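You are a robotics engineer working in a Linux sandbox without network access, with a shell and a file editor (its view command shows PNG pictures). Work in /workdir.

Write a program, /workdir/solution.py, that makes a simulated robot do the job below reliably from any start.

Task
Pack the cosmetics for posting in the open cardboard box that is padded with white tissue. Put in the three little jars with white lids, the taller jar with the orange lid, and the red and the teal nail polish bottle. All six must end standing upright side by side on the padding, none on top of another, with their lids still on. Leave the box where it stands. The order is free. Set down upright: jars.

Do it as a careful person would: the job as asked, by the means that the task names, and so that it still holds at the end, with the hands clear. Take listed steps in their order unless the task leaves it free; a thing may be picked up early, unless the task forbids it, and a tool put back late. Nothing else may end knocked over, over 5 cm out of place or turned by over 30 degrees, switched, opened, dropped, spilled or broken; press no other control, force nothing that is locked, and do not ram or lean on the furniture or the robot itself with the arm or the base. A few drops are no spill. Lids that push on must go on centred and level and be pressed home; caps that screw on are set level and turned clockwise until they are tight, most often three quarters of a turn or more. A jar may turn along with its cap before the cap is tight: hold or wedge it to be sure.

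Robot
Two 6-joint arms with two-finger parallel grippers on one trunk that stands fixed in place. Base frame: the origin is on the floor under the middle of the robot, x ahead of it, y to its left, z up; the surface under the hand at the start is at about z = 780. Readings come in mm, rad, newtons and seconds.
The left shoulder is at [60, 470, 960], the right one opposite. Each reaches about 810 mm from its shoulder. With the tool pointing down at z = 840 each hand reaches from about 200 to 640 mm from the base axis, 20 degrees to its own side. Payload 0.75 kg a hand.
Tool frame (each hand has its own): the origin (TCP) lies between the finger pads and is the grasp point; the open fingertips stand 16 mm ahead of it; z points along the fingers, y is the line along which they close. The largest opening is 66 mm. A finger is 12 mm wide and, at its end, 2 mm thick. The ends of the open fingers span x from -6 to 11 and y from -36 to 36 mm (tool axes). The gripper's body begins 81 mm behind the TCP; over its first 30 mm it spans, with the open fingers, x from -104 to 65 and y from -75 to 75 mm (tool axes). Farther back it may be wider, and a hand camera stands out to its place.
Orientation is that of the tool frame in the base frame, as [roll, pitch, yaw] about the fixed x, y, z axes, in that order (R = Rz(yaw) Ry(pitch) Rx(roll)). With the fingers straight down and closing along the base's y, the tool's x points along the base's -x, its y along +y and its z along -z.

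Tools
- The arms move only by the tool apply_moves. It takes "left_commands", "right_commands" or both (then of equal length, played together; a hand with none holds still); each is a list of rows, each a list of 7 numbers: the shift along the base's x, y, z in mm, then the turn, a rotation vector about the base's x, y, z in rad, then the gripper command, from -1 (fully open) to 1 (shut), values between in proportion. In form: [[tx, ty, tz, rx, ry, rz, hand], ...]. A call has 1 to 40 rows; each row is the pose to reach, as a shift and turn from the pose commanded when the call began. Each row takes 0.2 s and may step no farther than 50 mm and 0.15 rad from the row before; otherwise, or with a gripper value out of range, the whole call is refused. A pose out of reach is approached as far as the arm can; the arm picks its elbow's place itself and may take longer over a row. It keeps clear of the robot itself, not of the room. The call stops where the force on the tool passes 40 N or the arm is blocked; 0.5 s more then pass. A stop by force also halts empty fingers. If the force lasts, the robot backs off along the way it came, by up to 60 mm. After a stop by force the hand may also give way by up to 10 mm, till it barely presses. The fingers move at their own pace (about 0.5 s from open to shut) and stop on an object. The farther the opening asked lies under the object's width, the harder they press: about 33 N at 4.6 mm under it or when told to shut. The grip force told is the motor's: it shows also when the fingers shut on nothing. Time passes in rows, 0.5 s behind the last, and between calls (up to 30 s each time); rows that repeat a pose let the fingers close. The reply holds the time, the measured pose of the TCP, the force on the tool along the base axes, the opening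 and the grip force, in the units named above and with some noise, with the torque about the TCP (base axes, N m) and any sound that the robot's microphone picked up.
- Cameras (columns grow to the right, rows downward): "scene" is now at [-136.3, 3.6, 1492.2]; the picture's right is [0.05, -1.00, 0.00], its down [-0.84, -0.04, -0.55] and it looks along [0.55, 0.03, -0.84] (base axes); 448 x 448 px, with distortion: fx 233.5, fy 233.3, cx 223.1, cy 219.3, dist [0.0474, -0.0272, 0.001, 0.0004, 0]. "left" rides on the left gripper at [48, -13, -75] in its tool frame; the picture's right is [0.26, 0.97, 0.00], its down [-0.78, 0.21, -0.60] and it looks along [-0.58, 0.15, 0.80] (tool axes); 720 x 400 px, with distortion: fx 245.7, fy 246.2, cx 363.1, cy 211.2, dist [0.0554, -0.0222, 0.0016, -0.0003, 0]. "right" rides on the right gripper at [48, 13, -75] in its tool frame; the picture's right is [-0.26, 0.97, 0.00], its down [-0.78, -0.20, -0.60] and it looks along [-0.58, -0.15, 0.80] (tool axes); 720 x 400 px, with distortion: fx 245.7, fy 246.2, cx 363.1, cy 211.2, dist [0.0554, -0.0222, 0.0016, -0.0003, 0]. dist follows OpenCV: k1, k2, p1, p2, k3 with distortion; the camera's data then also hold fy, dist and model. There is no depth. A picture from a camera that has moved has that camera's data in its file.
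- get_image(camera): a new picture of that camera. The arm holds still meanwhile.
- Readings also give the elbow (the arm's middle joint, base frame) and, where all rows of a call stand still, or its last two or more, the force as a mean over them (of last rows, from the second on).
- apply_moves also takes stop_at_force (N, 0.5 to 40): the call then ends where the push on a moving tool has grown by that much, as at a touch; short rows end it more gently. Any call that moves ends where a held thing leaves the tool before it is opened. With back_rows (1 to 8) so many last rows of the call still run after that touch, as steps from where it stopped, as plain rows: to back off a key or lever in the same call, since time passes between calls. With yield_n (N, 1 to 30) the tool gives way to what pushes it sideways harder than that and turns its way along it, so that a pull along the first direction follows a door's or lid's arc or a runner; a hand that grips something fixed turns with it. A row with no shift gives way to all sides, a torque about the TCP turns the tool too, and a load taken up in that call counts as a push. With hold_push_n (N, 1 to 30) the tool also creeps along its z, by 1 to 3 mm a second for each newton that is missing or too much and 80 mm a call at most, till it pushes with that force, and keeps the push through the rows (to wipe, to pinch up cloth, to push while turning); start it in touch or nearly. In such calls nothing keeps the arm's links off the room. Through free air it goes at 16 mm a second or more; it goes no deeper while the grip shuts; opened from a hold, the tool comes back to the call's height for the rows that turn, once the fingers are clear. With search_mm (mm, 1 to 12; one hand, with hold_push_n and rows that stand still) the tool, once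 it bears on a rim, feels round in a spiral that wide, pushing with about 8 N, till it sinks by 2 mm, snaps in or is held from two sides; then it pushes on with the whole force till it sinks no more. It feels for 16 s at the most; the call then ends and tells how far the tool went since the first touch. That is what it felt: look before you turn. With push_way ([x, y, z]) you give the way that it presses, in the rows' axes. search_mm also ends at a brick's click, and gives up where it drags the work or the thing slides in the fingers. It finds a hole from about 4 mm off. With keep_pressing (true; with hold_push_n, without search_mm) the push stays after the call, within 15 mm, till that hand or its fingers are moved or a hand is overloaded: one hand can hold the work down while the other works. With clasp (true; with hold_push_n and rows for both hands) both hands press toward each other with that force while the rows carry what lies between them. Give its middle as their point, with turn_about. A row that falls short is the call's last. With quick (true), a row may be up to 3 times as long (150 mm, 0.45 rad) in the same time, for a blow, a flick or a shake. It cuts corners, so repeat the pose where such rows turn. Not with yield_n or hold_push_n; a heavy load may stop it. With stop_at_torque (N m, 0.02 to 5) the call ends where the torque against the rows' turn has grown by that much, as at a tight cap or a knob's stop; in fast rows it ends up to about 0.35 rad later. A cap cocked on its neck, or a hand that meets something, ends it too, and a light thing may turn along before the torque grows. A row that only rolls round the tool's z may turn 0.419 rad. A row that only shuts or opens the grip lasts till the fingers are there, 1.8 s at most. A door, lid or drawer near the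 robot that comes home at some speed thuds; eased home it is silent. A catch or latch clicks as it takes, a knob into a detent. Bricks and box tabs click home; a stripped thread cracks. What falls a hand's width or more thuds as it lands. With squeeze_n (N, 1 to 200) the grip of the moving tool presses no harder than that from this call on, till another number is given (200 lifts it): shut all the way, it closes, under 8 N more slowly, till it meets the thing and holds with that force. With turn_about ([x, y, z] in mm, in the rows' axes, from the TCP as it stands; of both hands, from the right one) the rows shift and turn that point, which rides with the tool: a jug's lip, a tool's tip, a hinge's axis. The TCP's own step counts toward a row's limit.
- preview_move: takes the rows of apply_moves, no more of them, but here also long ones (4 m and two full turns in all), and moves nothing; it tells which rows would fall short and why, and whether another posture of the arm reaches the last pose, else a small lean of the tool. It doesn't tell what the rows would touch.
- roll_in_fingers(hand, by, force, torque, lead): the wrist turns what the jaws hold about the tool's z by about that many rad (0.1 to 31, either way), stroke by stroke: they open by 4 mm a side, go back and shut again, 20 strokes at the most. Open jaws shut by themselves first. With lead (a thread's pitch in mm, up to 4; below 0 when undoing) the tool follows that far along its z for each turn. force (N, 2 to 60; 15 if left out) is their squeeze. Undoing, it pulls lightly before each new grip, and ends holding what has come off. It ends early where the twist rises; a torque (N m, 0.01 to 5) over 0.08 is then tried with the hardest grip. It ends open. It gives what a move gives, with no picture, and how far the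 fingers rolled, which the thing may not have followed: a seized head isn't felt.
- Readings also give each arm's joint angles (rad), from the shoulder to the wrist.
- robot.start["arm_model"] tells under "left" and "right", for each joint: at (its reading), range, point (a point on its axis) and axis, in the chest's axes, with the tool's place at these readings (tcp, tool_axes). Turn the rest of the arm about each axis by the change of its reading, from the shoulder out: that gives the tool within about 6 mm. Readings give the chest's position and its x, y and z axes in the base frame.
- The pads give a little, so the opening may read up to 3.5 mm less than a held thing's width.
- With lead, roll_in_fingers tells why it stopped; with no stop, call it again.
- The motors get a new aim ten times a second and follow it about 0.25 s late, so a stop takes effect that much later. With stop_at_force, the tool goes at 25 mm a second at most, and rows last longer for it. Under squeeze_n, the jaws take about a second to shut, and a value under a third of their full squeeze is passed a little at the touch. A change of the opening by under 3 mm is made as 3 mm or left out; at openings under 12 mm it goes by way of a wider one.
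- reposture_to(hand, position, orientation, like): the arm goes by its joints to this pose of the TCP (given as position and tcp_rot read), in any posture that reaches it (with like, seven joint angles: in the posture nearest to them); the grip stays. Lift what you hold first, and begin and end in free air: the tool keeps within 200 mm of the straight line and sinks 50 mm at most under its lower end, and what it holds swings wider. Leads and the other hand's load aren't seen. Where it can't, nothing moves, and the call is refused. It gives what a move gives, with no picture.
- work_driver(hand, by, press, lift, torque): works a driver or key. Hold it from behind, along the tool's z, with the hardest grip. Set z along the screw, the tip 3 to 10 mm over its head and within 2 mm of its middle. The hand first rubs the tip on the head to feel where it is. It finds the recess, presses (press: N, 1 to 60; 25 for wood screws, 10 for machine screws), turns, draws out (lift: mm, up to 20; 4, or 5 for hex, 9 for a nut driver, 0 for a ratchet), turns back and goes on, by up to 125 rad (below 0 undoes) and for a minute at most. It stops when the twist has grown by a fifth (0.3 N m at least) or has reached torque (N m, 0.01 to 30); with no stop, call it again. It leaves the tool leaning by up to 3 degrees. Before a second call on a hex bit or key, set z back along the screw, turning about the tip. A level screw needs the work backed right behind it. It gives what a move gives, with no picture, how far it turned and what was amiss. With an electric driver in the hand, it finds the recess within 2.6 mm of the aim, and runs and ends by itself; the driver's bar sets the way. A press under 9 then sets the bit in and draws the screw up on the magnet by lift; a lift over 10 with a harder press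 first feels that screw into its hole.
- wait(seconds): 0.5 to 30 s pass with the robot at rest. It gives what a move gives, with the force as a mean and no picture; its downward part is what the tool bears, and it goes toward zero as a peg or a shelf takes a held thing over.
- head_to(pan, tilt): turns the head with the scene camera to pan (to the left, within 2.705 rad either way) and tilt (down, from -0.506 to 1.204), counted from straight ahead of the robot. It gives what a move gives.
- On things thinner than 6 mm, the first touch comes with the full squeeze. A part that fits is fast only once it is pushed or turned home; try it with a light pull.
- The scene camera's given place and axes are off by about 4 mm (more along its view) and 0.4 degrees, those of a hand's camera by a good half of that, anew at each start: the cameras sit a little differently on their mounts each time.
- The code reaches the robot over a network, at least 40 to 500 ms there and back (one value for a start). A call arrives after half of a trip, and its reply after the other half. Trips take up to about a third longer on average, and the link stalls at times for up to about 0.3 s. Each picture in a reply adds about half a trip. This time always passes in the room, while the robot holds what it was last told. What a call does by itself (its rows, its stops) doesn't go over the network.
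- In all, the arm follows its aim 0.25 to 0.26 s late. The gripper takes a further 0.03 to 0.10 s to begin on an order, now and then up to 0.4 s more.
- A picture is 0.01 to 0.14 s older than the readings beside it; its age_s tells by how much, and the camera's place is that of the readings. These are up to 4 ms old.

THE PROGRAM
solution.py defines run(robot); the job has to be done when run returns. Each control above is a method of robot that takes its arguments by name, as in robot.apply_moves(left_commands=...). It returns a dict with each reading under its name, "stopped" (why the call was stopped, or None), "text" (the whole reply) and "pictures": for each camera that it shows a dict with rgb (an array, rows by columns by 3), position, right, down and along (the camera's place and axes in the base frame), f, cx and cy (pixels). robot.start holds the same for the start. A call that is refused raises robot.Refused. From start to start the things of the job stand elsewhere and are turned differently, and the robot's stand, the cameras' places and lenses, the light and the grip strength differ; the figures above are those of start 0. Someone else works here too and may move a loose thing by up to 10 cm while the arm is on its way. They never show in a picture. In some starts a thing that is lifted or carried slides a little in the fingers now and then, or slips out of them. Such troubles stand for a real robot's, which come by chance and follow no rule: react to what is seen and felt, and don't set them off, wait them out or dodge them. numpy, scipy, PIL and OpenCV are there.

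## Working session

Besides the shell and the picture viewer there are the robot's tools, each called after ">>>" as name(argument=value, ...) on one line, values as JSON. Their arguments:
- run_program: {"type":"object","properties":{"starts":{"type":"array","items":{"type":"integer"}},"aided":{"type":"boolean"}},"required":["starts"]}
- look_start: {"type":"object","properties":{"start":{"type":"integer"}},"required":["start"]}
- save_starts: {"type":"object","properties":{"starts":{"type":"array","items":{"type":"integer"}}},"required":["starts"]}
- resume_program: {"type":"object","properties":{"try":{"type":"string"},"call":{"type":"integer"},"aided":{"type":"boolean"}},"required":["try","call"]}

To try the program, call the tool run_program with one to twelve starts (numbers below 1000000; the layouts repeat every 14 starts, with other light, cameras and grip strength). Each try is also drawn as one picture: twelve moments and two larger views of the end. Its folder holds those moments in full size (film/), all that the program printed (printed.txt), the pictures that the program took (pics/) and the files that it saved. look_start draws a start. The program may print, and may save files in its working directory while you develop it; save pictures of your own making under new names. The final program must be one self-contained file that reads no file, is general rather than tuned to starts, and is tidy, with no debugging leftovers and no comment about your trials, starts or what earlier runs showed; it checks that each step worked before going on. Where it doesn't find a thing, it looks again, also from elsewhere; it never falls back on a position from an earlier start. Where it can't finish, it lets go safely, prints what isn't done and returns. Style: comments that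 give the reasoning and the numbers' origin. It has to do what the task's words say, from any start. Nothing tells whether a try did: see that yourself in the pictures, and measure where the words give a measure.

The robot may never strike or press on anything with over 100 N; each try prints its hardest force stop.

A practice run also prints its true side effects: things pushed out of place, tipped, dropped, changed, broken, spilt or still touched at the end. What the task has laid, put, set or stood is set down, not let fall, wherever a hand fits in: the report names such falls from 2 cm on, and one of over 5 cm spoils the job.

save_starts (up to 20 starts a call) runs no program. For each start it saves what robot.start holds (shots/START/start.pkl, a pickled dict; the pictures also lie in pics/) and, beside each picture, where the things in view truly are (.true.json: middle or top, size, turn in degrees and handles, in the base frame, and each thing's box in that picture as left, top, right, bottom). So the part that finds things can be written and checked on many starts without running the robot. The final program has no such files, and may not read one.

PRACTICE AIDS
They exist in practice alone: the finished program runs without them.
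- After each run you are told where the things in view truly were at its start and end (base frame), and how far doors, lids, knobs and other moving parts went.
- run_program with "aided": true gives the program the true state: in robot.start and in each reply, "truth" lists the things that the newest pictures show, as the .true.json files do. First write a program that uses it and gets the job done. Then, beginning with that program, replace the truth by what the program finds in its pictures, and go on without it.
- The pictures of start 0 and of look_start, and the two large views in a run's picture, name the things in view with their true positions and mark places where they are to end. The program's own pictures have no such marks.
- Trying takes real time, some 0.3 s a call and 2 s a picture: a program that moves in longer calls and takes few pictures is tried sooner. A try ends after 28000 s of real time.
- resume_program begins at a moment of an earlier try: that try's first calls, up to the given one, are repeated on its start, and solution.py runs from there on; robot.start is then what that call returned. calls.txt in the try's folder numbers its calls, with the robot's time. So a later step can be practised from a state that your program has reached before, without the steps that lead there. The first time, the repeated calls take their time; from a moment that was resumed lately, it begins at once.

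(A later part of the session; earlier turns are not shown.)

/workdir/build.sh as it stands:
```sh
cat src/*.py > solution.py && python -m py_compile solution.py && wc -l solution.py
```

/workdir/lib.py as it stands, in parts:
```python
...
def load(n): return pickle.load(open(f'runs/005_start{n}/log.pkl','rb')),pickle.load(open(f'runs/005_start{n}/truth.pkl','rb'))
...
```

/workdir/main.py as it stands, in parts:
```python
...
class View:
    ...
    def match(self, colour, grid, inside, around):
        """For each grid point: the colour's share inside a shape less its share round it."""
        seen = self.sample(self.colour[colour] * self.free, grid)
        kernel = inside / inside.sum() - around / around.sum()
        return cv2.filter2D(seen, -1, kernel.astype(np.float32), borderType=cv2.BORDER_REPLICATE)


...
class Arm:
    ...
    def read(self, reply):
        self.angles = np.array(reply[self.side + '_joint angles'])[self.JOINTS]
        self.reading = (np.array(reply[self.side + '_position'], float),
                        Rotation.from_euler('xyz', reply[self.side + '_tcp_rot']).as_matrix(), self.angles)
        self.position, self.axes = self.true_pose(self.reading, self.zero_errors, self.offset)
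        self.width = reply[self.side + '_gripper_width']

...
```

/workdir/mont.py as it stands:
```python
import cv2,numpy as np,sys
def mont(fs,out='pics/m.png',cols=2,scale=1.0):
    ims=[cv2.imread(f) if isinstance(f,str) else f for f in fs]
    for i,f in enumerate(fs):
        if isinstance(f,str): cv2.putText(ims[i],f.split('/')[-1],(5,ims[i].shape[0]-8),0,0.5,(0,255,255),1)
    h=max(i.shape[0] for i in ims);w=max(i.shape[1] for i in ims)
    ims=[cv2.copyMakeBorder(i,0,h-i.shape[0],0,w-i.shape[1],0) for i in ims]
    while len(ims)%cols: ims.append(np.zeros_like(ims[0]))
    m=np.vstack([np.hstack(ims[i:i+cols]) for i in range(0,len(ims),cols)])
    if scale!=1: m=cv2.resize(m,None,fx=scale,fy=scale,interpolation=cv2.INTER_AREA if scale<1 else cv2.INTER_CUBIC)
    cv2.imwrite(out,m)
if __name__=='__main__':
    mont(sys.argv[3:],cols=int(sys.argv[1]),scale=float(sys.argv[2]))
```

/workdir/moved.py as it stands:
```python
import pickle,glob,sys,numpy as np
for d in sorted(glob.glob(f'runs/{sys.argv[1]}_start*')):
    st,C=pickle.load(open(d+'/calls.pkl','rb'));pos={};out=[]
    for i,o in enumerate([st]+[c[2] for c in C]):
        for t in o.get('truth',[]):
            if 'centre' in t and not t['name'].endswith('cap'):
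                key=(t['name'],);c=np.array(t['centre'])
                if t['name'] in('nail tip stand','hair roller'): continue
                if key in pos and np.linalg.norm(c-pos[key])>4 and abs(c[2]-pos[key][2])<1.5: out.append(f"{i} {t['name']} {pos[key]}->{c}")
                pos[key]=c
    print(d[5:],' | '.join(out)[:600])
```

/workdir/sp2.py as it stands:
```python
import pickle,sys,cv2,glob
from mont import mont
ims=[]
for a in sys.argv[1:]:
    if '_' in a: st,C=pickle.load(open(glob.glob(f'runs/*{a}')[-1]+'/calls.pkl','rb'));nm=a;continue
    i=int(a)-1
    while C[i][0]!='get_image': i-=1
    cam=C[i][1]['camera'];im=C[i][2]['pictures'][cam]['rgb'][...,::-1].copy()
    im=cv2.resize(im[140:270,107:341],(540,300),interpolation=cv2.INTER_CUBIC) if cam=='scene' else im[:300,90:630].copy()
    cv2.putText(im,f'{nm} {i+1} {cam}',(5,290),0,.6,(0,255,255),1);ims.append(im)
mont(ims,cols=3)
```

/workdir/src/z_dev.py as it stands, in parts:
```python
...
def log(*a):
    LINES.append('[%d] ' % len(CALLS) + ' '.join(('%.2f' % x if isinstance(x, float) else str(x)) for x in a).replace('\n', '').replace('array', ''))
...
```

>>> run_program(starts=[0,1,2,4,6,8,10,11], aided=true)

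```text
start 0: the program ran to its end; ended at 299 s after 212 calls; force stops 0; side effects: none; picture: runs/009_start0/film.png
truly, at the start (base frame, mm): eye cream jar middle [400.0, 240.0, 798.0], turned -90.0 degrees; tissue box top [396.0, 67.0, 783.0], turned -106.0 degrees; brow wax jar middle [310.0, 240.0, 793.0], turned -90.0 degrees; lip balm jar middle [350.0, 310.0, 791.0], turned -90.0 degrees; red nail polish bottle middle [400.0, -120.0, 809.0], turned -90.0 degrees; teal nail polish bottle middle [310.0, -120.0, 809.0], turned -90.0 degrees; night cream jar middle [350.0, -200.0, 822.0], turned -90.0 degrees; teal nail polish cap middle [310.0, -120.0, 836.0], turned -90.0 degrees; red nail polish cap middle [400.0, -120.0, 836.0], turned -90.0 degrees; night cream cap middle [350.0, -200.0, 862.0], turned -90.0 degrees; eye cream cap middle [400.0, 240.0, 813.0], turned -90.0 degrees; brow wax cap middle [310.0, 240.0, 803.0], turned -90.0 degrees; lip balm cap middle [350.0, 310.0, 799.0], turned -90.0 degrees; tissue box middle [396.0, 67.0, 816.0], turned -106.0 degrees; hair roller middle [537.0, 295.0, 805.0], turned -90.0 degrees; gel pot middle [560.0, -115.0, 793.0], turned -90.0 degrees
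truly, at the end (base frame, mm): eye cream jar middle [419.0, 136.0, 801.0], turned -106.0 degrees; tissue box top [396.0, 67.0, 783.0], turned -106.0 degrees; red nail polish bottle middle [416.0, 32.0, 812.0], turned -69.0 degrees; teal nail polish bottle middle [373.0, 47.0, 812.0], turned -29.0 degrees; night cream jar middle [377.0, -5.0, 825.0], turned -58.0 degrees; hair roller middle [545.0, 395.0, 805.0], turned -90.0 degrees; hair roller middle [537.0, 295.0, 805.0], turned -90.0 degrees; eye cream cap middle [419.0, 136.0, 816.0], turned -106.0 degrees; brush soap middle [538.0, -300.0, 790.0], turned -90.0 degrees; hair roller middle [600.0, 345.0, 805.0], turned -90.0 degrees; straightener jaw middle [616.0, 485.0, 828.0], turned to 10.0 degrees (shut 10.0, open 0.0); hair roller middle [588.0, 235.0, 805.0], turned -90.0 degrees; teal nail polish cap middle [373.0, 47.0, 839.0], turned -29.0 degrees; brow wax cap middle [427.0, 76.0, 806.0], turned -91.0 degrees; rinsing bowl middle [635.0, -415.0, 825.0], turned -90.0 degrees; tissue box middle [396.0, 67.0, 816.0], turned -106.0 degrees
truly, parts that move: towel drawer slides from 0 (shut) to 328 (open) mm: 0 at the start, 0 to 0 on the way, 0 at the end; nail kit drawer slides from 0 (shut) to 328 (open) mm: 0 at the start, 0 to 0 on the way, 0 at the end; straightener jaw turns from 10 (shut) to 0 (open) degrees: 10 at the start, 10 to 10 on the way, 10 at the end

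start 1: the program ran to its end; ended at 350 s after 196 calls; force stops 0; side effects: red polish tipped; picture: runs/009_start1/film.png
truly, at the start (base frame, mm): eye cream jar middle [350.0, 190.0, 798.0], turned -90.0 degrees; tissue box top [315.0, -2.0, 783.0], turned -169.0 degrees; brow wax jar middle [260.0, 190.0, 793.0], turned -90.0 degrees; lip balm jar middle [300.0, 260.0, 791.0], turned -90.0 degrees; red nail polish bottle middle [350.0, -170.0, 809.0], turned -90.0 degrees; teal nail polish bottle middle [260.0, -170.0, 809.0], turned -90.0 degrees; night cream jar middle [300.0, -250.0, 822.0], turned -90.0 degrees; teal nail polish cap middle [260.0, -170.0, 836.0], turned -90.0 degrees; night cream cap middle [300.0, -250.0, 862.0], turned -90.0 degrees; red nail polish cap middle [350.0, -170.0, 836.0], turned -90.0 degrees; eye cream cap middle [350.0, 190.0, 813.0], turned -90.0 degrees; brow wax cap middle [260.0, 190.0, 803.0], turned -90.0 degrees; lip balm cap middle [300.0, 260.0, 799.0], turned -90.0 degrees; tissue box middle [315.0, -2.0, 816.0], turned -169.0 degrees; hair roller middle [487.0, 245.0, 805.0], turned -90.0 degrees; hair roller middle [538.0, 185.0, 805.0], turned -90.0 degrees
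truly, at the end (base frame, mm): eye cream jar middle [271.0, -36.0, 801.0], turned -128.0 degrees; tissue box top [315.0, -2.0, 783.0], turned -169.0 degrees; red nail polish bottle middle [402.0, -194.0, 796.0], turned -131.0 degrees; teal nail polish bottle middle [391.0, -10.0, 812.0], turned -85.0 degrees; night cream jar middle [330.0, -20.0, 825.0], turned -35.0 degrees; hair roller middle [495.0, 345.0, 805.0], turned -90.0 degrees; brush soap middle [488.0, -350.0, 790.0], turned -90.0 degrees; red nail polish cap middle [423.0, -211.0, 796.0], turned -131.0 degrees; hair roller middle [487.0, 245.0, 805.0], turned -90.0 degrees; straightener jaw middle [566.0, 435.0, 828.0], turned to 10.0 degrees (shut 10.0, open 0.0); hair roller middle [550.0, 295.0, 805.0], turned -90.0 degrees; rinsing bowl middle [585.0, -465.0, 825.0], turned -90.0 degrees; gel pot middle [510.0, -165.0, 793.0], turned -90.0 degrees; hair roller middle [538.0, 185.0, 805.0], turned -90.0 degrees; night cream cap middle [330.0, -20.0, 865.0], turned -35.0 degrees; heat mat middle [590.0, 435.0, 781.0], turned -90.0 degrees
truly, parts that move: towel drawer slides from 0 (shut) to 328 (open) mm: 0 at the start, 0 to 0 on the way, 0 at the end; straightener jaw turns from 10 (shut) to 0 (open) degrees: 10 at the start, 10 to 10 on the way, 10 at the end
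the arm was stopped as it lifted the red nail polish

start 2: the program ran to its end; ended at 308 s after 217 calls; force stops 0; side effects: teal polish tipped; picture: runs/009_start2/film.png
truly, at the start (base frame, mm): eye cream jar middle [400.0, 240.0, 798.0], turned -90.0 degrees; tissue box top [372.0, 128.0, 783.0], turned -175.0 degrees; brow wax jar middle [310.0, 240.0, 793.0], turned -90.0 degrees; red nail polish bottle middle [400.0, -120.0, 809.0], turned -90.0 degrees; teal nail polish bottle middle [310.0, -120.0, 809.0], turned -90.0 degrees; night cream jar middle [350.0, -200.0, 822.0], turned -90.0 degrees; teal nail polish cap middle [310.0, -120.0, 836.0], turned -90.0 degrees; red nail polish cap middle [400.0, -120.0, 836.0], turned -90.0 degrees; night cream cap middle [350.0, -200.0, 862.0], turned -90.0 degrees; tissue box middle [372.0, 128.0, 816.0], turned -175.0 degrees; nail tip stand middle [560.0, -35.0, 797.0], turned -90.0 degrees; gel pot middle [560.0, -115.0, 793.0], turned -90.0 degrees; nail tip stand middle [560.0, 45.0, 797.0], turned -90.0 degrees; brow wax cap middle [310.0, 240.0, 803.0], turned -90.0 degrees; eye cream cap middle [400.0, 240.0, 813.0], turned -90.0 degrees; lip balm cap middle [350.0, 310.0, 799.0], turned -90.0 degrees
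truly, at the end (base frame, mm): eye cream jar middle [451.0, 134.0, 801.0], turned -4.0 degrees; tissue box top [372.0, 128.0, 783.0], turned -175.0 degrees; red nail polish bottle middle [316.0, 146.0, 812.0], turned 14.0 degrees; teal nail polish bottle middle [314.0, -64.0, 796.0], turned -93.0 degrees; night cream jar middle [350.0, -200.0, 822.0], turned -90.0 degrees; night cream cap middle [350.0, -200.0, 862.0], turned -90.0 degrees; red nail polish cap middle [316.0, 146.0, 839.0], turned 14.0 degrees; lip balm cap middle [382.0, 150.0, 802.0], turned -152.0 degrees; hair roller middle [545.0, 395.0, 805.0], turned -90.0 degrees; hair roller middle [537.0, 295.0, 805.0], turned -90.0 degrees; brush soap middle [538.0, -300.0, 790.0], turned -90.0 degrees; tissue box middle [372.0, 128.0, 816.0], turned -175.0 degrees; eye cream cap middle [451.0, 134.0, 816.0], turned -4.0 degrees; brow wax cap middle [403.0, 103.0, 806.0], turned -87.0 degrees; hair roller middle [600.0, 345.0, 805.0], turned -90.0 degrees; straightener jaw middle [616.0, 485.0, 828.0], turned to 10.0 degrees (shut 10.0, open 0.0)
truly, parts that move: towel drawer slides from 0 (shut) to 328 (open) mm: 0 at the start, 0 to 0 on the way, 0 at the end; roller heater key slides from 0 (shut) to 2 (open) mm: -0 at the start, -0 to -0 on the way, -0 at the end; nail kit drawer slides from 0 (shut) to 328 (open) mm: 0 at the start, 0 to 0 on the way, 0 at the end; straightener jaw turns from 10 (shut) to 0 (open) degrees: 10 at the start, 10 to 10 on the way, 10 at the end
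the arm was stopped as it lifted the teal nail polish
the night cream is not where it stood
the night cream is not where it stood
the night cream is not where it stood
the night cream is not where it stood
the night cream is not where it stood
the night cream is not where it stood
the night cream is not where it stood

start 4: the program ran to its end; ended at 318 s after 219 calls; force stops 0; side effects: teal polish tipped; picture: runs/009_start4/film.png
truly, at the start (base frame, mm): eye cream jar middle [350.0, 240.0, 798.0], turned -90.0 degrees; tissue box top [275.0, 82.0, 783.0], turned -91.0 degrees; lip balm jar middle [300.0, 310.0, 791.0], turned -90.0 degrees; red nail polish bottle middle [350.0, -120.0, 809.0], turned -90.0 degrees; teal nail polish bottle middle [260.0, -120.0, 809.0], turned -90.0 degrees; night cream jar middle [300.0, -200.0, 822.0], turned -90.0 degrees; red nail polish cap middle [350.0, -120.0, 836.0], turned -90.0 degrees; night cream cap middle [300.0, -200.0, 862.0], turned -90.0 degrees; teal nail polish cap middle [260.0, -120.0, 836.0], turned -90.0 degrees; tissue box middle [275.0, 82.0, 816.0], turned -91.0 degrees; gel pot middle [510.0, -115.0, 793.0], turned -90.0 degrees; nail tip stand middle [510.0, -35.0, 797.0], turned -90.0 degrees; nail tip stand middle [510.0, 45.0, 797.0], turned -90.0 degrees; eye cream cap middle [350.0, 240.0, 813.0], turned -90.0 degrees; nail lamp key middle [645.0, -75.0, 872.0], slid to -0.0 (shut 0.0, open 2.0); brow wax cap middle [260.0, 240.0, 803.0], turned -90.0 degrees
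truly, at the end (base frame, mm): eye cream jar middle [256.0, 132.0, 801.0], turned 13.0 degrees; tissue box top [275.0, 82.0, 783.0], turned -91.0 degrees; red nail polish bottle middle [300.0, 52.0, 812.0], turned -73.0 degrees; teal nail polish bottle middle [310.0, -122.0, 796.0], turned -92.0 degrees; night cream jar middle [272.0, 11.0, 825.0], turned -55.0 degrees; hair roller middle [495.0, 395.0, 805.0], turned -90.0 degrees; hair roller middle [487.0, 295.0, 805.0], turned -90.0 degrees; brush soap middle [488.0, -300.0, 790.0], turned -90.0 degrees; eye cream cap middle [256.0, 132.0, 816.0], turned 13.0 degrees; hair roller middle [550.0, 345.0, 805.0], turned -90.0 degrees; straightener jaw middle [566.0, 485.0, 828.0], turned to 10.0 degrees (shut 10.0, open 0.0); brow wax cap middle [298.0, 103.0, 806.0], turned 27.0 degrees; hair roller middle [538.0, 235.0, 805.0], turned -90.0 degrees; teal nail polish cap middle [337.0, -123.0, 796.0], turned -92.0 degrees; rinsing bowl middle [585.0, -415.0, 825.0], turned -90.0 degrees; red nail polish cap middle [300.0, 52.0, 839.0], turned -73.0 degrees
truly, parts that move: nail lamp key slides from 0 (shut) to 2 (open) mm: -0 at the start, -0 to -0 on the way, -0 at the end; towel drawer slides from 0 (shut) to 328 (open) mm: 0 at the start, 0 to 0 on the way, 0 at the end; straightener jaw turns from 10 (shut) to 0 (open) degrees: 10 at the start, 10 to 10 on the way, 10 at the end
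the arm was stopped as it lifted the red nail polish
the arm was stopped as it lifted the teal nail polish

start 6: the program ran to its end; ended at 332 s after 221 calls; force stops 0; side effects: none; picture: runs/009_start6/film.png
truly, at the start (base frame, mm): eye cream jar middle [400.0, 140.0, 798.0], turned -90.0 degrees; tissue box top [371.0, -83.0, 783.0], turned -19.0 degrees; brow wax jar middle [310.0, 140.0, 793.0], turned -90.0 degrees; lip balm jar middle [350.0, 210.0, 791.0], turned -90.0 degrees; red nail polish bottle middle [400.0, -220.0, 809.0], turned -90.0 degrees; teal nail polish bottle middle [310.0, -220.0, 809.0], turned -90.0 degrees; night cream jar middle [350.0, -300.0, 822.0], turned -90.0 degrees; eye cream cap middle [400.0, 140.0, 813.0], turned -90.0 degrees; brow wax cap middle [310.0, 140.0, 803.0], turned -90.0 degrees; teal nail polish cap middle [310.0, -220.0, 836.0], turned -90.0 degrees; night cream cap middle [350.0, -300.0, 862.0], turned -90.0 degrees; red nail polish cap middle [400.0, -220.0, 836.0], turned -90.0 degrees; lip balm cap middle [350.0, 210.0, 799.0], turned -90.0 degrees; tissue box middle [371.0, -83.0, 816.0], turned -19.0 degrees; hair roller middle [537.0, 195.0, 805.0], turned -90.0 degrees; sponge middle [575.0, 40.0, 796.0]
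truly, at the end (base frame, mm): eye cream jar middle [351.0, -85.0, 801.0], turned -94.0 degrees; tissue box top [378.0, -72.0, 783.0], turned -23.0 degrees; red nail polish bottle middle [395.0, -66.0, 812.0], turned -63.0 degrees; teal nail polish bottle middle [393.0, -109.0, 812.0], turned -101.0 degrees; night cream jar middle [456.0, -96.0, 825.0], turned -114.0 degrees; hair roller middle [545.0, 295.0, 805.0], turned -90.0 degrees; brush soap middle [538.0, -400.0, 790.0], turned -90.0 degrees; teal nail polish cap middle [393.0, -109.0, 839.0], turned -101.0 degrees; night cream cap middle [456.0, -96.0, 865.0], turned -114.0 degrees; straightener jaw middle [616.0, 385.0, 828.0], turned to 10.0 degrees (shut 10.0, open 0.0); hair roller middle [537.0, 195.0, 805.0], turned -90.0 degrees; eye cream cap middle [351.0, -85.0, 816.0], turned -94.0 degrees; red nail polish cap middle [395.0, -66.0, 839.0], turned -63.0 degrees; hair roller middle [600.0, 245.0, 805.0], turned -90.0 degrees; gel pot middle [560.0, -215.0, 793.0], turned -90.0 degrees; tissue box middle [378.0, -72.0, 816.0], turned -23.0 degrees
truly, parts that move: straightener jaw turns from 10 (shut) to 0 (open) degrees: 10 at the start, 10 to 10 on the way, 10 at the end; towel drawer slides from 0 (shut) to 328 (open) mm: 0 at the start, 0 to 0 on the way, 0 at the end; nail kit drawer slides from 0 (shut) to 328 (open) mm: 0 at the start, 0 to 0 on the way, 0 at the end

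start 8: the program ran to its end; ended at 436 s after 236 calls; force stops 0; side effects: none; picture: runs/009_start8/film.png
truly, at the start (base frame, mm): eye cream jar middle [400.0, 140.0, 798.0], turned -90.0 degrees; tissue box top [338.0, -26.0, 783.0], turned 95.0 degrees; lip balm jar middle [350.0, 210.0, 791.0], turned -90.0 degrees; red nail polish bottle middle [400.0, -220.0, 809.0], turned -90.0 degrees; teal nail polish bottle middle [310.0, -220.0, 809.0], turned -90.0 degrees; night cream jar middle [350.0, -300.0, 822.0], turned -90.0 degrees; night cream cap middle [350.0, -300.0, 862.0], turned -90.0 degrees; red nail polish cap middle [400.0, -220.0, 836.0], turned -90.0 degrees; brow wax cap middle [310.0, 140.0, 803.0], turned -90.0 degrees; eye cream cap middle [400.0, 140.0, 813.0], turned -90.0 degrees; teal nail polish cap middle [310.0, -220.0, 836.0], turned -90.0 degrees; lip balm cap middle [350.0, 210.0, 799.0], turned -90.0 degrees; gel pot middle [560.0, -215.0, 793.0], turned -90.0 degrees; tissue box middle [338.0, -26.0, 816.0], turned 95.0 degrees; nail tip stand middle [560.0, -135.0, 797.0], turned -90.0 degrees; brush soap middle [538.0, -400.0, 790.0], turned -90.0 degrees
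truly, at the end (base frame, mm): eye cream jar middle [311.0, 23.0, 801.0], turned 14.0 degrees; tissue box top [338.0, -26.0, 783.0], turned 95.0 degrees; red nail polish bottle middle [352.0, 58.0, 812.0], turned -10.0 degrees; teal nail polish bottle middle [366.0, -49.0, 812.0], turned -161.0 degrees; night cream jar middle [337.0, -96.0, 825.0], turned -27.0 degrees; night cream cap middle [337.0, -96.0, 865.0], turned -27.0 degrees; brush soap middle [538.0, -400.0, 790.0], turned -90.0 degrees; hair roller middle [545.0, 295.0, 805.0], turned -90.0 degrees; straightener jaw middle [616.0, 385.0, 828.0], turned to 10.0 degrees (shut 10.0, open 0.0); teal nail polish cap middle [366.0, -49.0, 839.0], turned -161.0 degrees; red nail polish cap middle [352.0, 58.0, 839.0], turned -10.0 degrees; hair roller middle [537.0, 195.0, 805.0], turned -90.0 degrees; gel pot middle [560.0, -215.0, 793.0], turned -90.0 degrees; brow wax cap middle [317.0, -37.0, 806.0], turned 1.0 degrees; hair roller middle [600.0, 245.0, 805.0], turned -90.0 degrees; towel drawer middle [436.0, 402.0, 663.0], slid to 0.0 (shut 0.0, open 328.0)
truly, parts that move: nail lamp key slides from 0 (shut) to 2 (open) mm: -0 at the start, -0 to -0 on the way, -0 at the end; straightener jaw turns from 10 (shut) to 0 (open) degrees: 10 at the start, 10 to 10 on the way, 10 at the end; towel drawer slides from 0 (shut) to 328 (open) mm: 0 at the start, 0 to 0 on the way, 0 at the end; nail kit drawer slides from 0 (shut) to 328 (open) mm: 0 at the start, 0 to 0 on the way, 0 at the end
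the arm was stopped as it lifted the teal nail polish

start 10: the program ran to its end; ended at 373 s after 213 calls; force stops 0; side effects: none; picture: runs/009_start10/film.png
truly, at the start (base frame, mm): eye cream jar middle [350.0, 190.0, 798.0], turned -90.0 degrees; tissue box top [380.0, 15.0, 783.0], turned -96.0 degrees; brow wax jar middle [260.0, 190.0, 793.0], turned -90.0 degrees; lip balm jar middle [300.0, 260.0, 791.0], turned -90.0 degrees; red nail polish bottle middle [350.0, -170.0, 809.0], turned -90.0 degrees; teal nail polish bottle middle [260.0, -170.0, 809.0], turned -90.0 degrees; night cream jar middle [300.0, -250.0, 822.0], turned -90.0 degrees; red nail polish cap middle [350.0, -170.0, 836.0], turned -90.0 degrees; teal nail polish cap middle [260.0, -170.0, 836.0], turned -90.0 degrees; night cream cap middle [300.0, -250.0, 862.0], turned -90.0 degrees; tissue box middle [380.0, 15.0, 816.0], turned -96.0 degrees; eye cream cap middle [350.0, 190.0, 813.0], turned -90.0 degrees; brow wax cap middle [260.0, 190.0, 803.0], turned -90.0 degrees; nail tip stand middle [510.0, -85.0, 797.0], turned -90.0 degrees; gel pot middle [510.0, -165.0, 793.0], turned -90.0 degrees; nail tip stand middle [510.0, -5.0, 797.0], turned -90.0 degrees
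truly, at the end (base frame, mm): eye cream jar middle [390.0, 89.0, 801.0], turned -110.0 degrees; tissue box top [380.0, 15.0, 783.0], turned -96.0 degrees; red nail polish bottle middle [354.0, -14.0, 812.0], turned -142.0 degrees; teal nail polish bottle middle [403.0, -9.0, 812.0], turned -101.0 degrees; night cream jar middle [381.0, -59.0, 825.0], turned -48.0 degrees; hair roller middle [495.0, 345.0, 805.0], turned -90.0 degrees; brush soap middle [488.0, -350.0, 790.0], turned -90.0 degrees; hair roller middle [487.0, 245.0, 805.0], turned -90.0 degrees; straightener jaw middle [566.0, 435.0, 828.0], turned to 10.0 degrees (shut 10.0, open 0.0); hair roller middle [550.0, 295.0, 805.0], turned -90.0 degrees; night cream cap middle [381.0, -59.0, 865.0], turned -48.0 degrees; rinsing bowl middle [585.0, -465.0, 825.0], turned -90.0 degrees; eye cream cap middle [390.0, 89.0, 816.0], turned -110.0 degrees; hair roller middle [538.0, 185.0, 805.0], turned -90.0 degrees; gel pot middle [510.0, -165.0, 793.0], turned -90.0 degrees; heat mat middle [590.0, 435.0, 781.0], turned -90.0 degrees
truly, parts that move: claw clip jaw turns from 0 (shut) to 38 (open) degrees: -0 at the start, -0 to -0 on the way, -0 at the end; straightener jaw turns from 10 (shut) to 0 (open) degrees: 10 at the start, 10 to 10 on the way, 10 at the end

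start 11: the program ran to its end; ended at 337 s after 210 calls; force stops 0; side effects: none; picture: runs/009_start11/film.png
truly, at the start (base frame, mm): eye cream jar middle [350.0, 190.0, 798.0], turned -90.0 degrees; tissue box top [301.0, -5.0, 783.0], turned -113.0 degrees; lip balm jar middle [300.0, 260.0, 791.0], turned -90.0 degrees; red nail polish bottle middle [350.0, -170.0, 809.0], turned -90.0 degrees; teal nail polish bottle middle [260.0, -170.0, 809.0], turned -90.0 degrees; night cream jar middle [300.0, -250.0, 822.0], turned -90.0 degrees; red nail polish cap middle [350.0, -170.0, 836.0], turned -90.0 degrees; teal nail polish cap middle [260.0, -170.0, 836.0], turned -90.0 degrees; night cream cap middle [300.0, -250.0, 862.0], turned -90.0 degrees; tissue box middle [301.0, -5.0, 816.0], turned -113.0 degrees; nail tip stand middle [510.0, -85.0, 797.0], turned -90.0 degrees; gel pot middle [510.0, -165.0, 793.0], turned -90.0 degrees; nail tip stand middle [510.0, -5.0, 797.0], turned -90.0 degrees; eye cream cap middle [350.0, 190.0, 813.0], turned -90.0 degrees; brow wax cap middle [260.0, 190.0, 803.0], turned -90.0 degrees; lip balm cap middle [300.0, 260.0, 799.0], turned -90.0 degrees
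truly, at the end (base frame, mm): eye cream jar middle [278.0, -15.0, 801.0], turned -94.0 degrees; tissue box top [301.0, -5.0, 783.0], turned -113.0 degrees; red nail polish bottle middle [350.0, 61.0, 812.0], turned -8.0 degrees; teal nail polish bottle middle [248.0, -68.0, 812.0], turned 169.0 degrees; night cream jar middle [299.0, -62.0, 825.0], turned -150.0 degrees; hair roller middle [495.0, 345.0, 805.0], turned -90.0 degrees; brush soap middle [488.0, -350.0, 790.0], turned -90.0 degrees; hair roller middle [487.0, 245.0, 805.0], turned -90.0 degrees; straightener jaw middle [566.0, 435.0, 828.0], turned to 10.0 degrees (shut 10.0, open 0.0); hair roller middle [550.0, 295.0, 805.0], turned -90.0 degrees; night cream cap middle [299.0, -62.0, 865.0], turned -150.0 degrees; rinsing bowl middle [585.0, -465.0, 825.0], turned -90.0 degrees; teal nail polish cap middle [248.0, -68.0, 839.0], turned 169.0 degrees; red nail polish cap middle [350.0, 61.0, 839.0], turned -8.0 degrees; hair roller middle [538.0, 185.0, 805.0], turned -90.0 degrees; gel pot middle [510.0, -165.0, 793.0], turned -90.0 degrees
truly, parts that move: straightener jaw turns from 10 (shut) to 0 (open) degrees: 10 at the start, 10 to 10 on the way, 10 at the end; nail kit drawer slides from 0 (shut) to 328 (open) mm: 0 at the start, 0 to 0 on the way, 0 at the end
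```

```bash
cd /workdir; for n in 1 2 4 8; do echo "== $n"; grep -B7 -A4 STOPPED runs/009_start$n/log.txt | cut -c1-150 | grep -v "pick gap\|sight\|survey\|plan"; done; grep -h SLID -B1 runs/009*/log.txt | cut -c1-150; echo; grep -h "touch" runs/009*/log.txt | cut -c1-60 | paste - - -
```

```text
== 1
[109]    up [ 1.1 -1.4]
[111] red nail polish [-76.4  23.4  88.9  -1.1]
[114]    top [-0.2  0.4  0.4]
[120]    pos err [0.2 0.6 0.5]
[121]    width 16.80
[122] STOPPED stopped in row 8 (right hand): the held thing left the tool; the commanded pose is now the measured one
[122] SURPRISE the arm was stopped as it lifted the red nail polish
[125]    up [ 0.2 -0.3]
[126]    up [-0.2 -0.1]
== 2
[149]    up [-0.9  0.4]
[149] teal nail polish [-81.  -14.9 101.1  30.9]
[153]    top [-0.2 -0.1 -0.2]
[159]    pos err [-0.4 -0.8 -0.5]
[160]    width 16.80
[161] STOPPED stopped in row 10 (right hand): the held thing left the tool; the commanded pose is now the measured one
[161] SURPRISE the arm was stopped as it lifted the teal nail polish
[164]    up [-0.4 -1.5]
[165]    up [0.9 1.2]
== 4
[113]    up [ 1.2 -0.1]
[115] red nail polish [-28.4 -23.6 -73.   15.8]
[118]    top [ 0.4 -2.1 -0.4]
[124]    pos err [-0.  -1.4 -0.4]
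[125]    width 16.90
[126] STOPPED stopped in row 7 (right hand): the held thing left the tool; the commanded pose is now the measured one
[126] SURPRISE the arm was stopped as it lifted the red nail polish
[129]    up [-0.2 -1. ]
[130]    up [ 0.5 -0.2]
--
[165]    up [-0.4  0.3]
[165] teal nail polish [-78.1 -27.6  89.5  -1.4]
[169]    top [ 0.   3.  -3.7]
[175]    pos err [-0.5  0.5  0.5]
[176]    width 16.90
[177] STOPPED stopped in row 9 (right hand): the held thing left the tool; the commanded pose is now the measured one
[177] SURPRISE the arm was stopped as it lifted the teal nail polish
[180]    up [-0.7 -1.5]
[181]    up [0.9 0.3]
== 8
[149]    up [0.7 0.6]
[149] teal nail polish [-28.3 -24.7 -78.6   9.3]
[153]    top [-0.2  1.   0.5]
[159]    pos err [-0.7 -0.3  0.1]
[160]    width 16.80
[161] STOPPED stopped in row 9 (right hand): the held thing left the tool; the commanded pose is now the measured one
[161] SURPRISE the arm was stopped as it lifted the teal nail polish
[164]    up [ 0.4 -0. ]
[165]    up [ 0.6 -0.2]
[63]    in hand [ -0.9  -0.1 -11.6] 0.71 width 38.90 [0.59, 0.68, 0.71, 0.47]
[63]    SLID

[43]    touch True [ 0.7 -1.1 -0.4]	[74]    touch True [ 2.4 -1.6 -0.1]	[105]    touch True [ 0.9 -0.2 -0.8]
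[141]    touch True [ 1.6  1.3 -0.3]	[172]    touch True [1.  0.9 0.5]	[204]    touch True [1.8 0.3 0.3]
[44]    touch True [ 0.8 -1.9  0.1]	[73]    touch True [-0.1 -1.8 -0.1]	[104]    touch True [ 0.8 -1.5  0.4]
[156]    touch True [ 0.9  1.6 -0. ]	[188]    touch True [ 0.3 -0.2  0.8]	[44]    touch True [ 1.5 -1.9  0.6]
[75]    touch True [-0.1 -0.9 -0.1]	[106]    touch True [ 0.5 -1.1 -0.3]	[140]    touch True [0.8 1.2 1. ]
[174]    touch True [1.3 1.4 0.5]	[205]    touch True [0.8 1.2 0.3]	[44]    touch True [ 0.2 -0.5 -2.2]
[74]    touch True [ 1.4 -0.9 -1.5]	[104]    touch True [ 0.7 -1.5 -2.7]	[137]    touch True [1.1 1.3 0.4]
[170]    touch True [-0.5  0.   0.2]	[202]    touch True [0.9 0.6 0.6]	[44]    touch True [ 0.7 -0.1 -0.5]
[75]    touch True [ 1.4 -2.  -1.2]	[106]    touch True [ 1.2 -0.2 -1.8]	[144]    touch True [-0.4  1.2 -1.8]
[43]    touch True [ 0.8 -2.9 -1.8]	[75]    touch True [ 1.4 -2.1  0.6]	[108]    touch True [ 0.2 -1.4 -1.5]
[160]    touch True [0.5 1.2 1.3]	[211]    touch True [-0.1  1.2  1.5]	[47]    touch True [-0.4 -1.8  0.3]
[77]    touch True [ 1.7 -1.5 -0.9]	[107]    touch True [ 0.8 -1.2 -2.2]	[143]    touch True [ 1.2  1.7 -0. ]
[178]    touch True [ 0.7  1.4 -0.3]	[213]    touch True [0.3 1.  0.7]	[45]    touch True [ 0.1 -0.6 -0.7]
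[76]    touch True [ 0.7 -1.4 -0.8]	[110]    touch True [ 0.9 -1.8 -1.1]	[144]    touch True [0.7 1.5 0.5]
[195]    touch True [ 1.3  1.1 -0.7]	[228]    touch True [ 0.3  1.4 -1. ]	
```

```bash
cd /workdir && sed -n 119,123p runs/009_start1/calls.txt | cut -c1-150; cat > solution.py <<'E'
import numpy as np
def run(robot):
    o=robot.start
    for i in range(9):
        o=robot.apply_moves(right_commands=[[0,0,25 if i==0 else 14,0,0,0,1]])
        p=robot.get_image(camera='right')
        t=[t for t in p['truth'] if t['name']=='red nail polish cap']
        print(i,o['clock'],o['right_position'],o['right_gripper_width'],o['right_gripper_force'],o['stopped'],t and (t[0]['centre'],t[0]['tilt']))
        if o['stopped']: break
E
```

```text
119 223.5 s apply_moves
120 224.7 s apply_moves
121 226.6 s apply_moves
122 229.5 s apply_moves
123 231.4 s apply_moves
```

>>> resume_program(try="009_start1", call=121, aided=true)

```text
start 1: the program ran to its end; ended at 243 s after 18 calls; force stops 0; side effects: red polish/cap is still touched; picture: runs/010_start1/film.png
truly, at the start (base frame, mm): eye cream jar middle [350.0, 190.0, 798.0], turned -90.0 degrees; tissue box top [315.0, -2.0, 783.0], turned -169.0 degrees; brow wax jar middle [260.0, 190.0, 793.0], turned -90.0 degrees; lip balm jar middle [300.0, 260.0, 791.0], turned -90.0 degrees; red nail polish bottle middle [350.0, -170.0, 809.0], turned -90.0 degrees; teal nail polish bottle middle [260.0, -170.0, 809.0], turned -90.0 degrees; night cream jar middle [300.0, -250.0, 822.0], turned -90.0 degrees; teal nail polish cap middle [260.0, -170.0, 836.0], turned -90.0 degrees; night cream cap middle [300.0, -250.0, 862.0], turned -90.0 degrees; red nail polish cap middle [350.0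, -170.0, 836.0], turned -90.0 degrees; eye cream cap middle [350.0, 190.0, 813.0], turned -90.0 degrees; brow wax cap middle [260.0, 190.0, 803.0], turned -90.0 degrees; lip balm cap middle [300.0, 260.0, 799.0], turned -90.0 degrees; tissue box middle [315.0, -2.0, 816.0], turned -169.0 degrees; hair roller middle [487.0, 245.0, 805.0], turned -90.0 degrees; hair roller middle [538.0, 185.0, 805.0], turned -90.0 degrees
truly, at the end (base frame, mm): eye cream jar middle [271.0, -36.0, 801.0], turned -128.0 degrees; tissue box top [315.0, -2.0, 783.0], turned -169.0 degrees; lip balm jar middle [289.0, 14.0, 794.0], turned -82.0 degrees; red nail polish bottle middle [350.0, -174.0, 901.0], turned -87.0 degrees; teal nail polish bottle middle [260.0, -170.0, 809.0], turned -90.0 degrees; night cream jar middle [300.0, -250.0, 822.0], turned -90.0 degrees; red nail polish cap middle [349.0, -173.0, 928.0], turned -87.0 degrees; night cream cap middle [300.0, -250.0, 862.0], turned -90.0 degrees; teal nail polish cap middle [260.0, -170.0, 836.0], turned -90.0 degrees; eye cream cap middle [271.0, -36.0, 816.0], turned -128.0 degrees; gel pot middle [510.0, -165.0, 793.0], turned -90.0 degrees; tissue box middle [315.0, -2.0, 816.0], turned -169.0 degrees; nail tip stand middle [510.0, -85.0, 797.0], turned -90.0 degrees; brow wax cap middle [357.0, 26.0, 806.0], turned -135.0 degrees; lip balm cap middle [289.0, 14.0, 802.0], turned -82.0 degrees; nail tip stand middle [510.0, -5.0, 797.0], turned -90.0 degrees
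truly, parts that move: straightener jaw turns from 10 (shut) to 0 (open) degrees: 10 at the start, 10 to 10 on the way, 10 at the end; nail kit drawer slides from 0 (shut) to 328 (open) mm: 0 at the start, 0 to 0 on the way, 0 at the end
0 227.8 [348.6, -174.6, 845.3] 16.8 33.2 None ([346.0, -176.0, 843.0], 2)
1 229.5 [349.0, -174.8, 859.6] 16.8 33.0 None ([345.0, -177.0, 856.0], 2)
2 231.3 [350.1, -173.7, 873.7] 16.8 32.8 None ([347.0, -176.0, 870.0], 2)
3 233.1 [349.9, -173.4, 887.4] 17.9 0.0 None ([347.0, -176.0, 858.0], 2)
4 234.9 [350.9, -172.4, 901.6] 16.5 33.3 None ([348.0, -175.0, 872.0], 2)
5 236.6 [351.7, -172.1, 914.6] 16.5 33.2 None ([348.0, -174.0, 885.0], 2)
6 238.5 [352.1, -171.5, 929.4] 16.5 33.3 None ([349.0, -174.0, 900.0], 2)
7 240.3 [352.2, -171.2, 942.9] 16.5 33.1 None ([349.0, -174.0, 914.0], 2)
8 242.1 [353.2, -170.6, 957.4] 16.5 33.0 None ([349.0, -173.0, 928.0], 2)
```

```bash
cd /workdir && sh build.sh; grep -A14 "SURPRISE the arm" runs/009_start2/log.txt | cut -c1-260 | tail -11; echo; grep -v "up \|sight\|pick gap\|pos err\|width\|opened" runs/009_start6/log.txt | cut -c1-240; python moved.py 009 | grep -o "[0-9]* tissue box[^|]*"; python sp2.py 009_start2 163 173 009_start4 128 179 009_start1 124 009_start8 163
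```

```text
935 solution.py
[167] plan 0.24 [[-27.3 -19.6  86.7  30.4]]
[167] night cream [-27.3 -19.6  86.7  30.4]
[167]    pick gap 21.27 roll -76.51
[170]    sight night cream [ 13.3 -11.1 -13.7] 0.29
[170] SURPRISE the night cream is not where it stood
[171]    up [0.2 0.4]
[172]    up [-0.  1.]
[174] survey [376.3 124.2   0.1] [('lip balm', None), ('brow wax', None), ('eye cream', None), ('red nail polish', None), ('teal nail polish', None), ('night cream', ([ 352.2, -200.4]))]
[174] plan 0.24 [[-27.3 -19.6  86.4  30.4]]
[174] night cream [-27.3 -19.6  86.4  30.4]
[174]    pick gap 21.26 roll -76.50

[4] survey [372.7 -75.6   2.8] [('lip balm', ([343.7, 213. ])), ('brow wax', ([304.8, 143.4])), ('eye cream', ([393.7, 143.9])), ('red nail polish', ([ 396.5, -211.1])), ('teal nail polish', ([ 307.8, -212.2])), ('night cream', ([ 346.6, -2
[10] calib left [ 0.7 -0.6 -0.1  1.1  1.   2.6] [-6. 12.  0.] [[ 1.4 -0.1 -0.2] [ 1.6  0.  -0.1] [ 1.7  0.2  0.8]]
[17] calib right [ 0.1 -0.4  0.   2.7 -1.9  0.3] [-5.4  0.8  0.3] [[ 1.6  2.2 -1.3] [ 1.8  2.3 -1.4] [ 1.7  2.3 -1.4]]
[18] plan 2.65 [[  41.7  -19.    89.9   11.6] [  85.7   -4.8  180.4    2.8] [  25.9   25.6  109.9   23.8] [ -12.3  -22.9  -90.4    5.2] [ -27.9   22.8  -82.4   -1.9] [ -74.    -6.  -151.5   -0. ]]
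[18] lip balm [ 41.7 -19.   89.9  11.6]
[21]    top [-1.4 -0.7 -1.3]
[32]    box [-7.7  3.   2.   1.1] 0.79
[47]    touch True [-0.4 -1.8  0.3]
[51] brow wax [ 85.7  -4.8 180.4   2.8]
[55]    top [-1.5  0.8 -1.6]
[65]    box [ 3.1  6.9  2.9 -0.9] 0.81
[77]    touch True [ 1.7 -1.5 -0.9]
[82] eye cream [ 25.9  25.6 109.9  23.8]
[86]    top [-0.6 -3.  -0.3]
[96]    box [ 1.   6.5  3.1 -3.4] 1.00
[107]    touch True [ 0.8 -1.2 -2.2]
[114] red nail polish [-12.3 -22.9 -90.4   5.2]
[117]    top [0.9 0.9 0.2]
[130]    box [-6.1  4.6  2.1 -3.2] 0.71
[143]    touch True [ 1.2  1.7 -0. ]
[148] teal nail polish [-27.9  22.8 -82.4  -1.9]
[152]    top [-1.   1.5 -1.3]
[165]    box [-4.1  9.9  2.7 -3.4] 0.91
[178]    touch True [ 0.7  1.4 -0.3]
[183] night cream [ -74.    -6.  -151.5   -0. ]
[187]    top [ 1.1 -1.6  0.4]
[200]    box [ 5.8 14.8  4.  -2.8] 0.97
[213]    touch True [0.3 1.  0.7]
[221] END real 396 s, clock [331.6]
49 tissue box [375. -78. 817.]->[376. -74. 816.] 
```

View /workdir/pics/m.png

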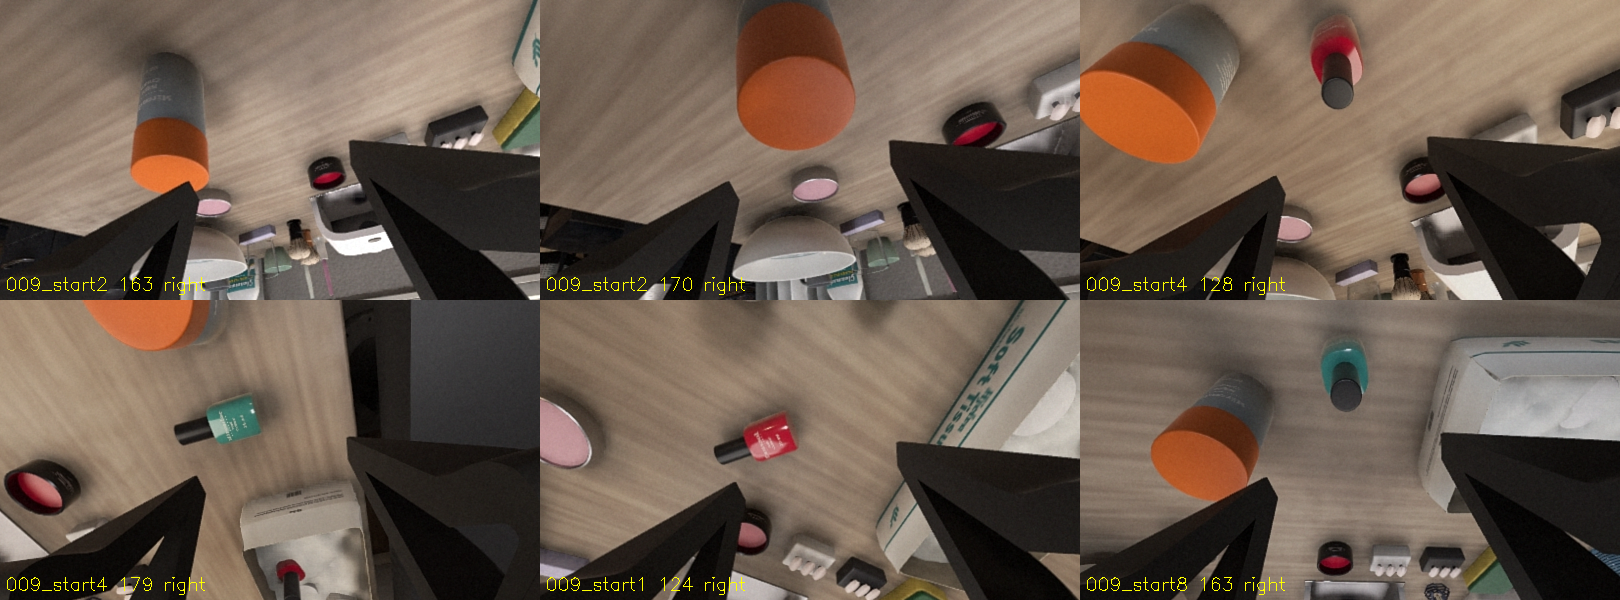

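```bash
cd /workdir && cat > acc.py <<'E'
import pickle,glob,sys,re,numpy as np
np.set_printoptions(suppress=True,precision=1,linewidth=200)
NAMES=['lip balm','brow wax','eye cream','red nail polish','teal nail polish','night cream']
E_=[]
for d in sorted(sum([glob.glob(f'runs/{a}_start*') for a in sys.argv[1:]],[])):
    st,C=pickle.load(open(d+'/calls.pkl','rb'));L=open(d+'/log.txt').read().split('\n');out=[];cur=None
    def truth(i,name):
        for c in C[i:]:
            if c[0]=='get_image':
                for t in c[2].get('truth',[]):
                    if t['name'].startswith(name) and 'centre' in t: return t
    b0=[t for t in st['truth'] if t['name']=='tissue box' and 'centre' in t][0]
    for l in L:
        m=re.match(r'\[(\d+)\] (%s) \[(.*)\]'%'|'.join(NAMES),l)
        if m: cur=(m[2],np.array(m[3].split(),float));ib=None
        m=re.match(r'\[(\d+)\] survey \[\s*\S+\s+\S+\s+(\S+)\]',l)
        if m: yaw_est=float(m[1+1])
        m=re.match(r'\[(\d+)\]    box .* (\S+)$',l)
        if m: ib=int(m[1]);share=m[2]
        m=re.match(r'\[(\d+)\]    opened',l)
        if m and ib:
            t=truth(int(m[1]),cur[0]);b=truth(ib-1,'tissue box');b2=truth(int(m[1]),'tissue box')
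            if not t: continue
            a=np.radians(b['yaw'])
            if np.cos(a-yaw_est)<0:a+=np.pi
            R=np.array([[np.cos(a),-np.sin(a)],[np.sin(a),np.cos(a)]]);e=(np.array(t['centre'][:2])-b['centre'][:2])@R-cur[1][:2];E_.append(e)
            mv=np.linalg.norm(np.subtract(b2['centre'],b['centre'])[:2])
            out.append(f"{cur[0][:3]}{e} s{share}"+(f" BOX{mv:.0f}" if mv>1.5 else '')+(f" TILT{t['tilt']}" if t['tilt']>3 else ''))
    print(d[5:],' '.join(out))
E_=np.array(E_);print(len(E_),'rms',np.sqrt((E_**2).mean(0)),'max',abs(E_).max(0))
E
python acc.py 009; python sp2.py 009_start6 32 65 96 130 165 200
```

```text
009_start0 lip[-2.3 -2.6] s1.00 bro[-2.5 -5.3] s1.00 eye[-3.2 -2.9] s0.96 red[ 2.1 -3.1] s1.00 tea[-1.2 -3.6] s1.00 nig[ 1.9 -4. ] s1.00Traceback (most recent call last):
  File "/workdir/acc.py", line 27, in <module>
    mv=np.linalg.norm(np.subtract(b2['centre'],b['centre'])[:2])
                                  ~~^^^^^^^^^^
TypeError: 'NoneType' object is not subscriptable
```

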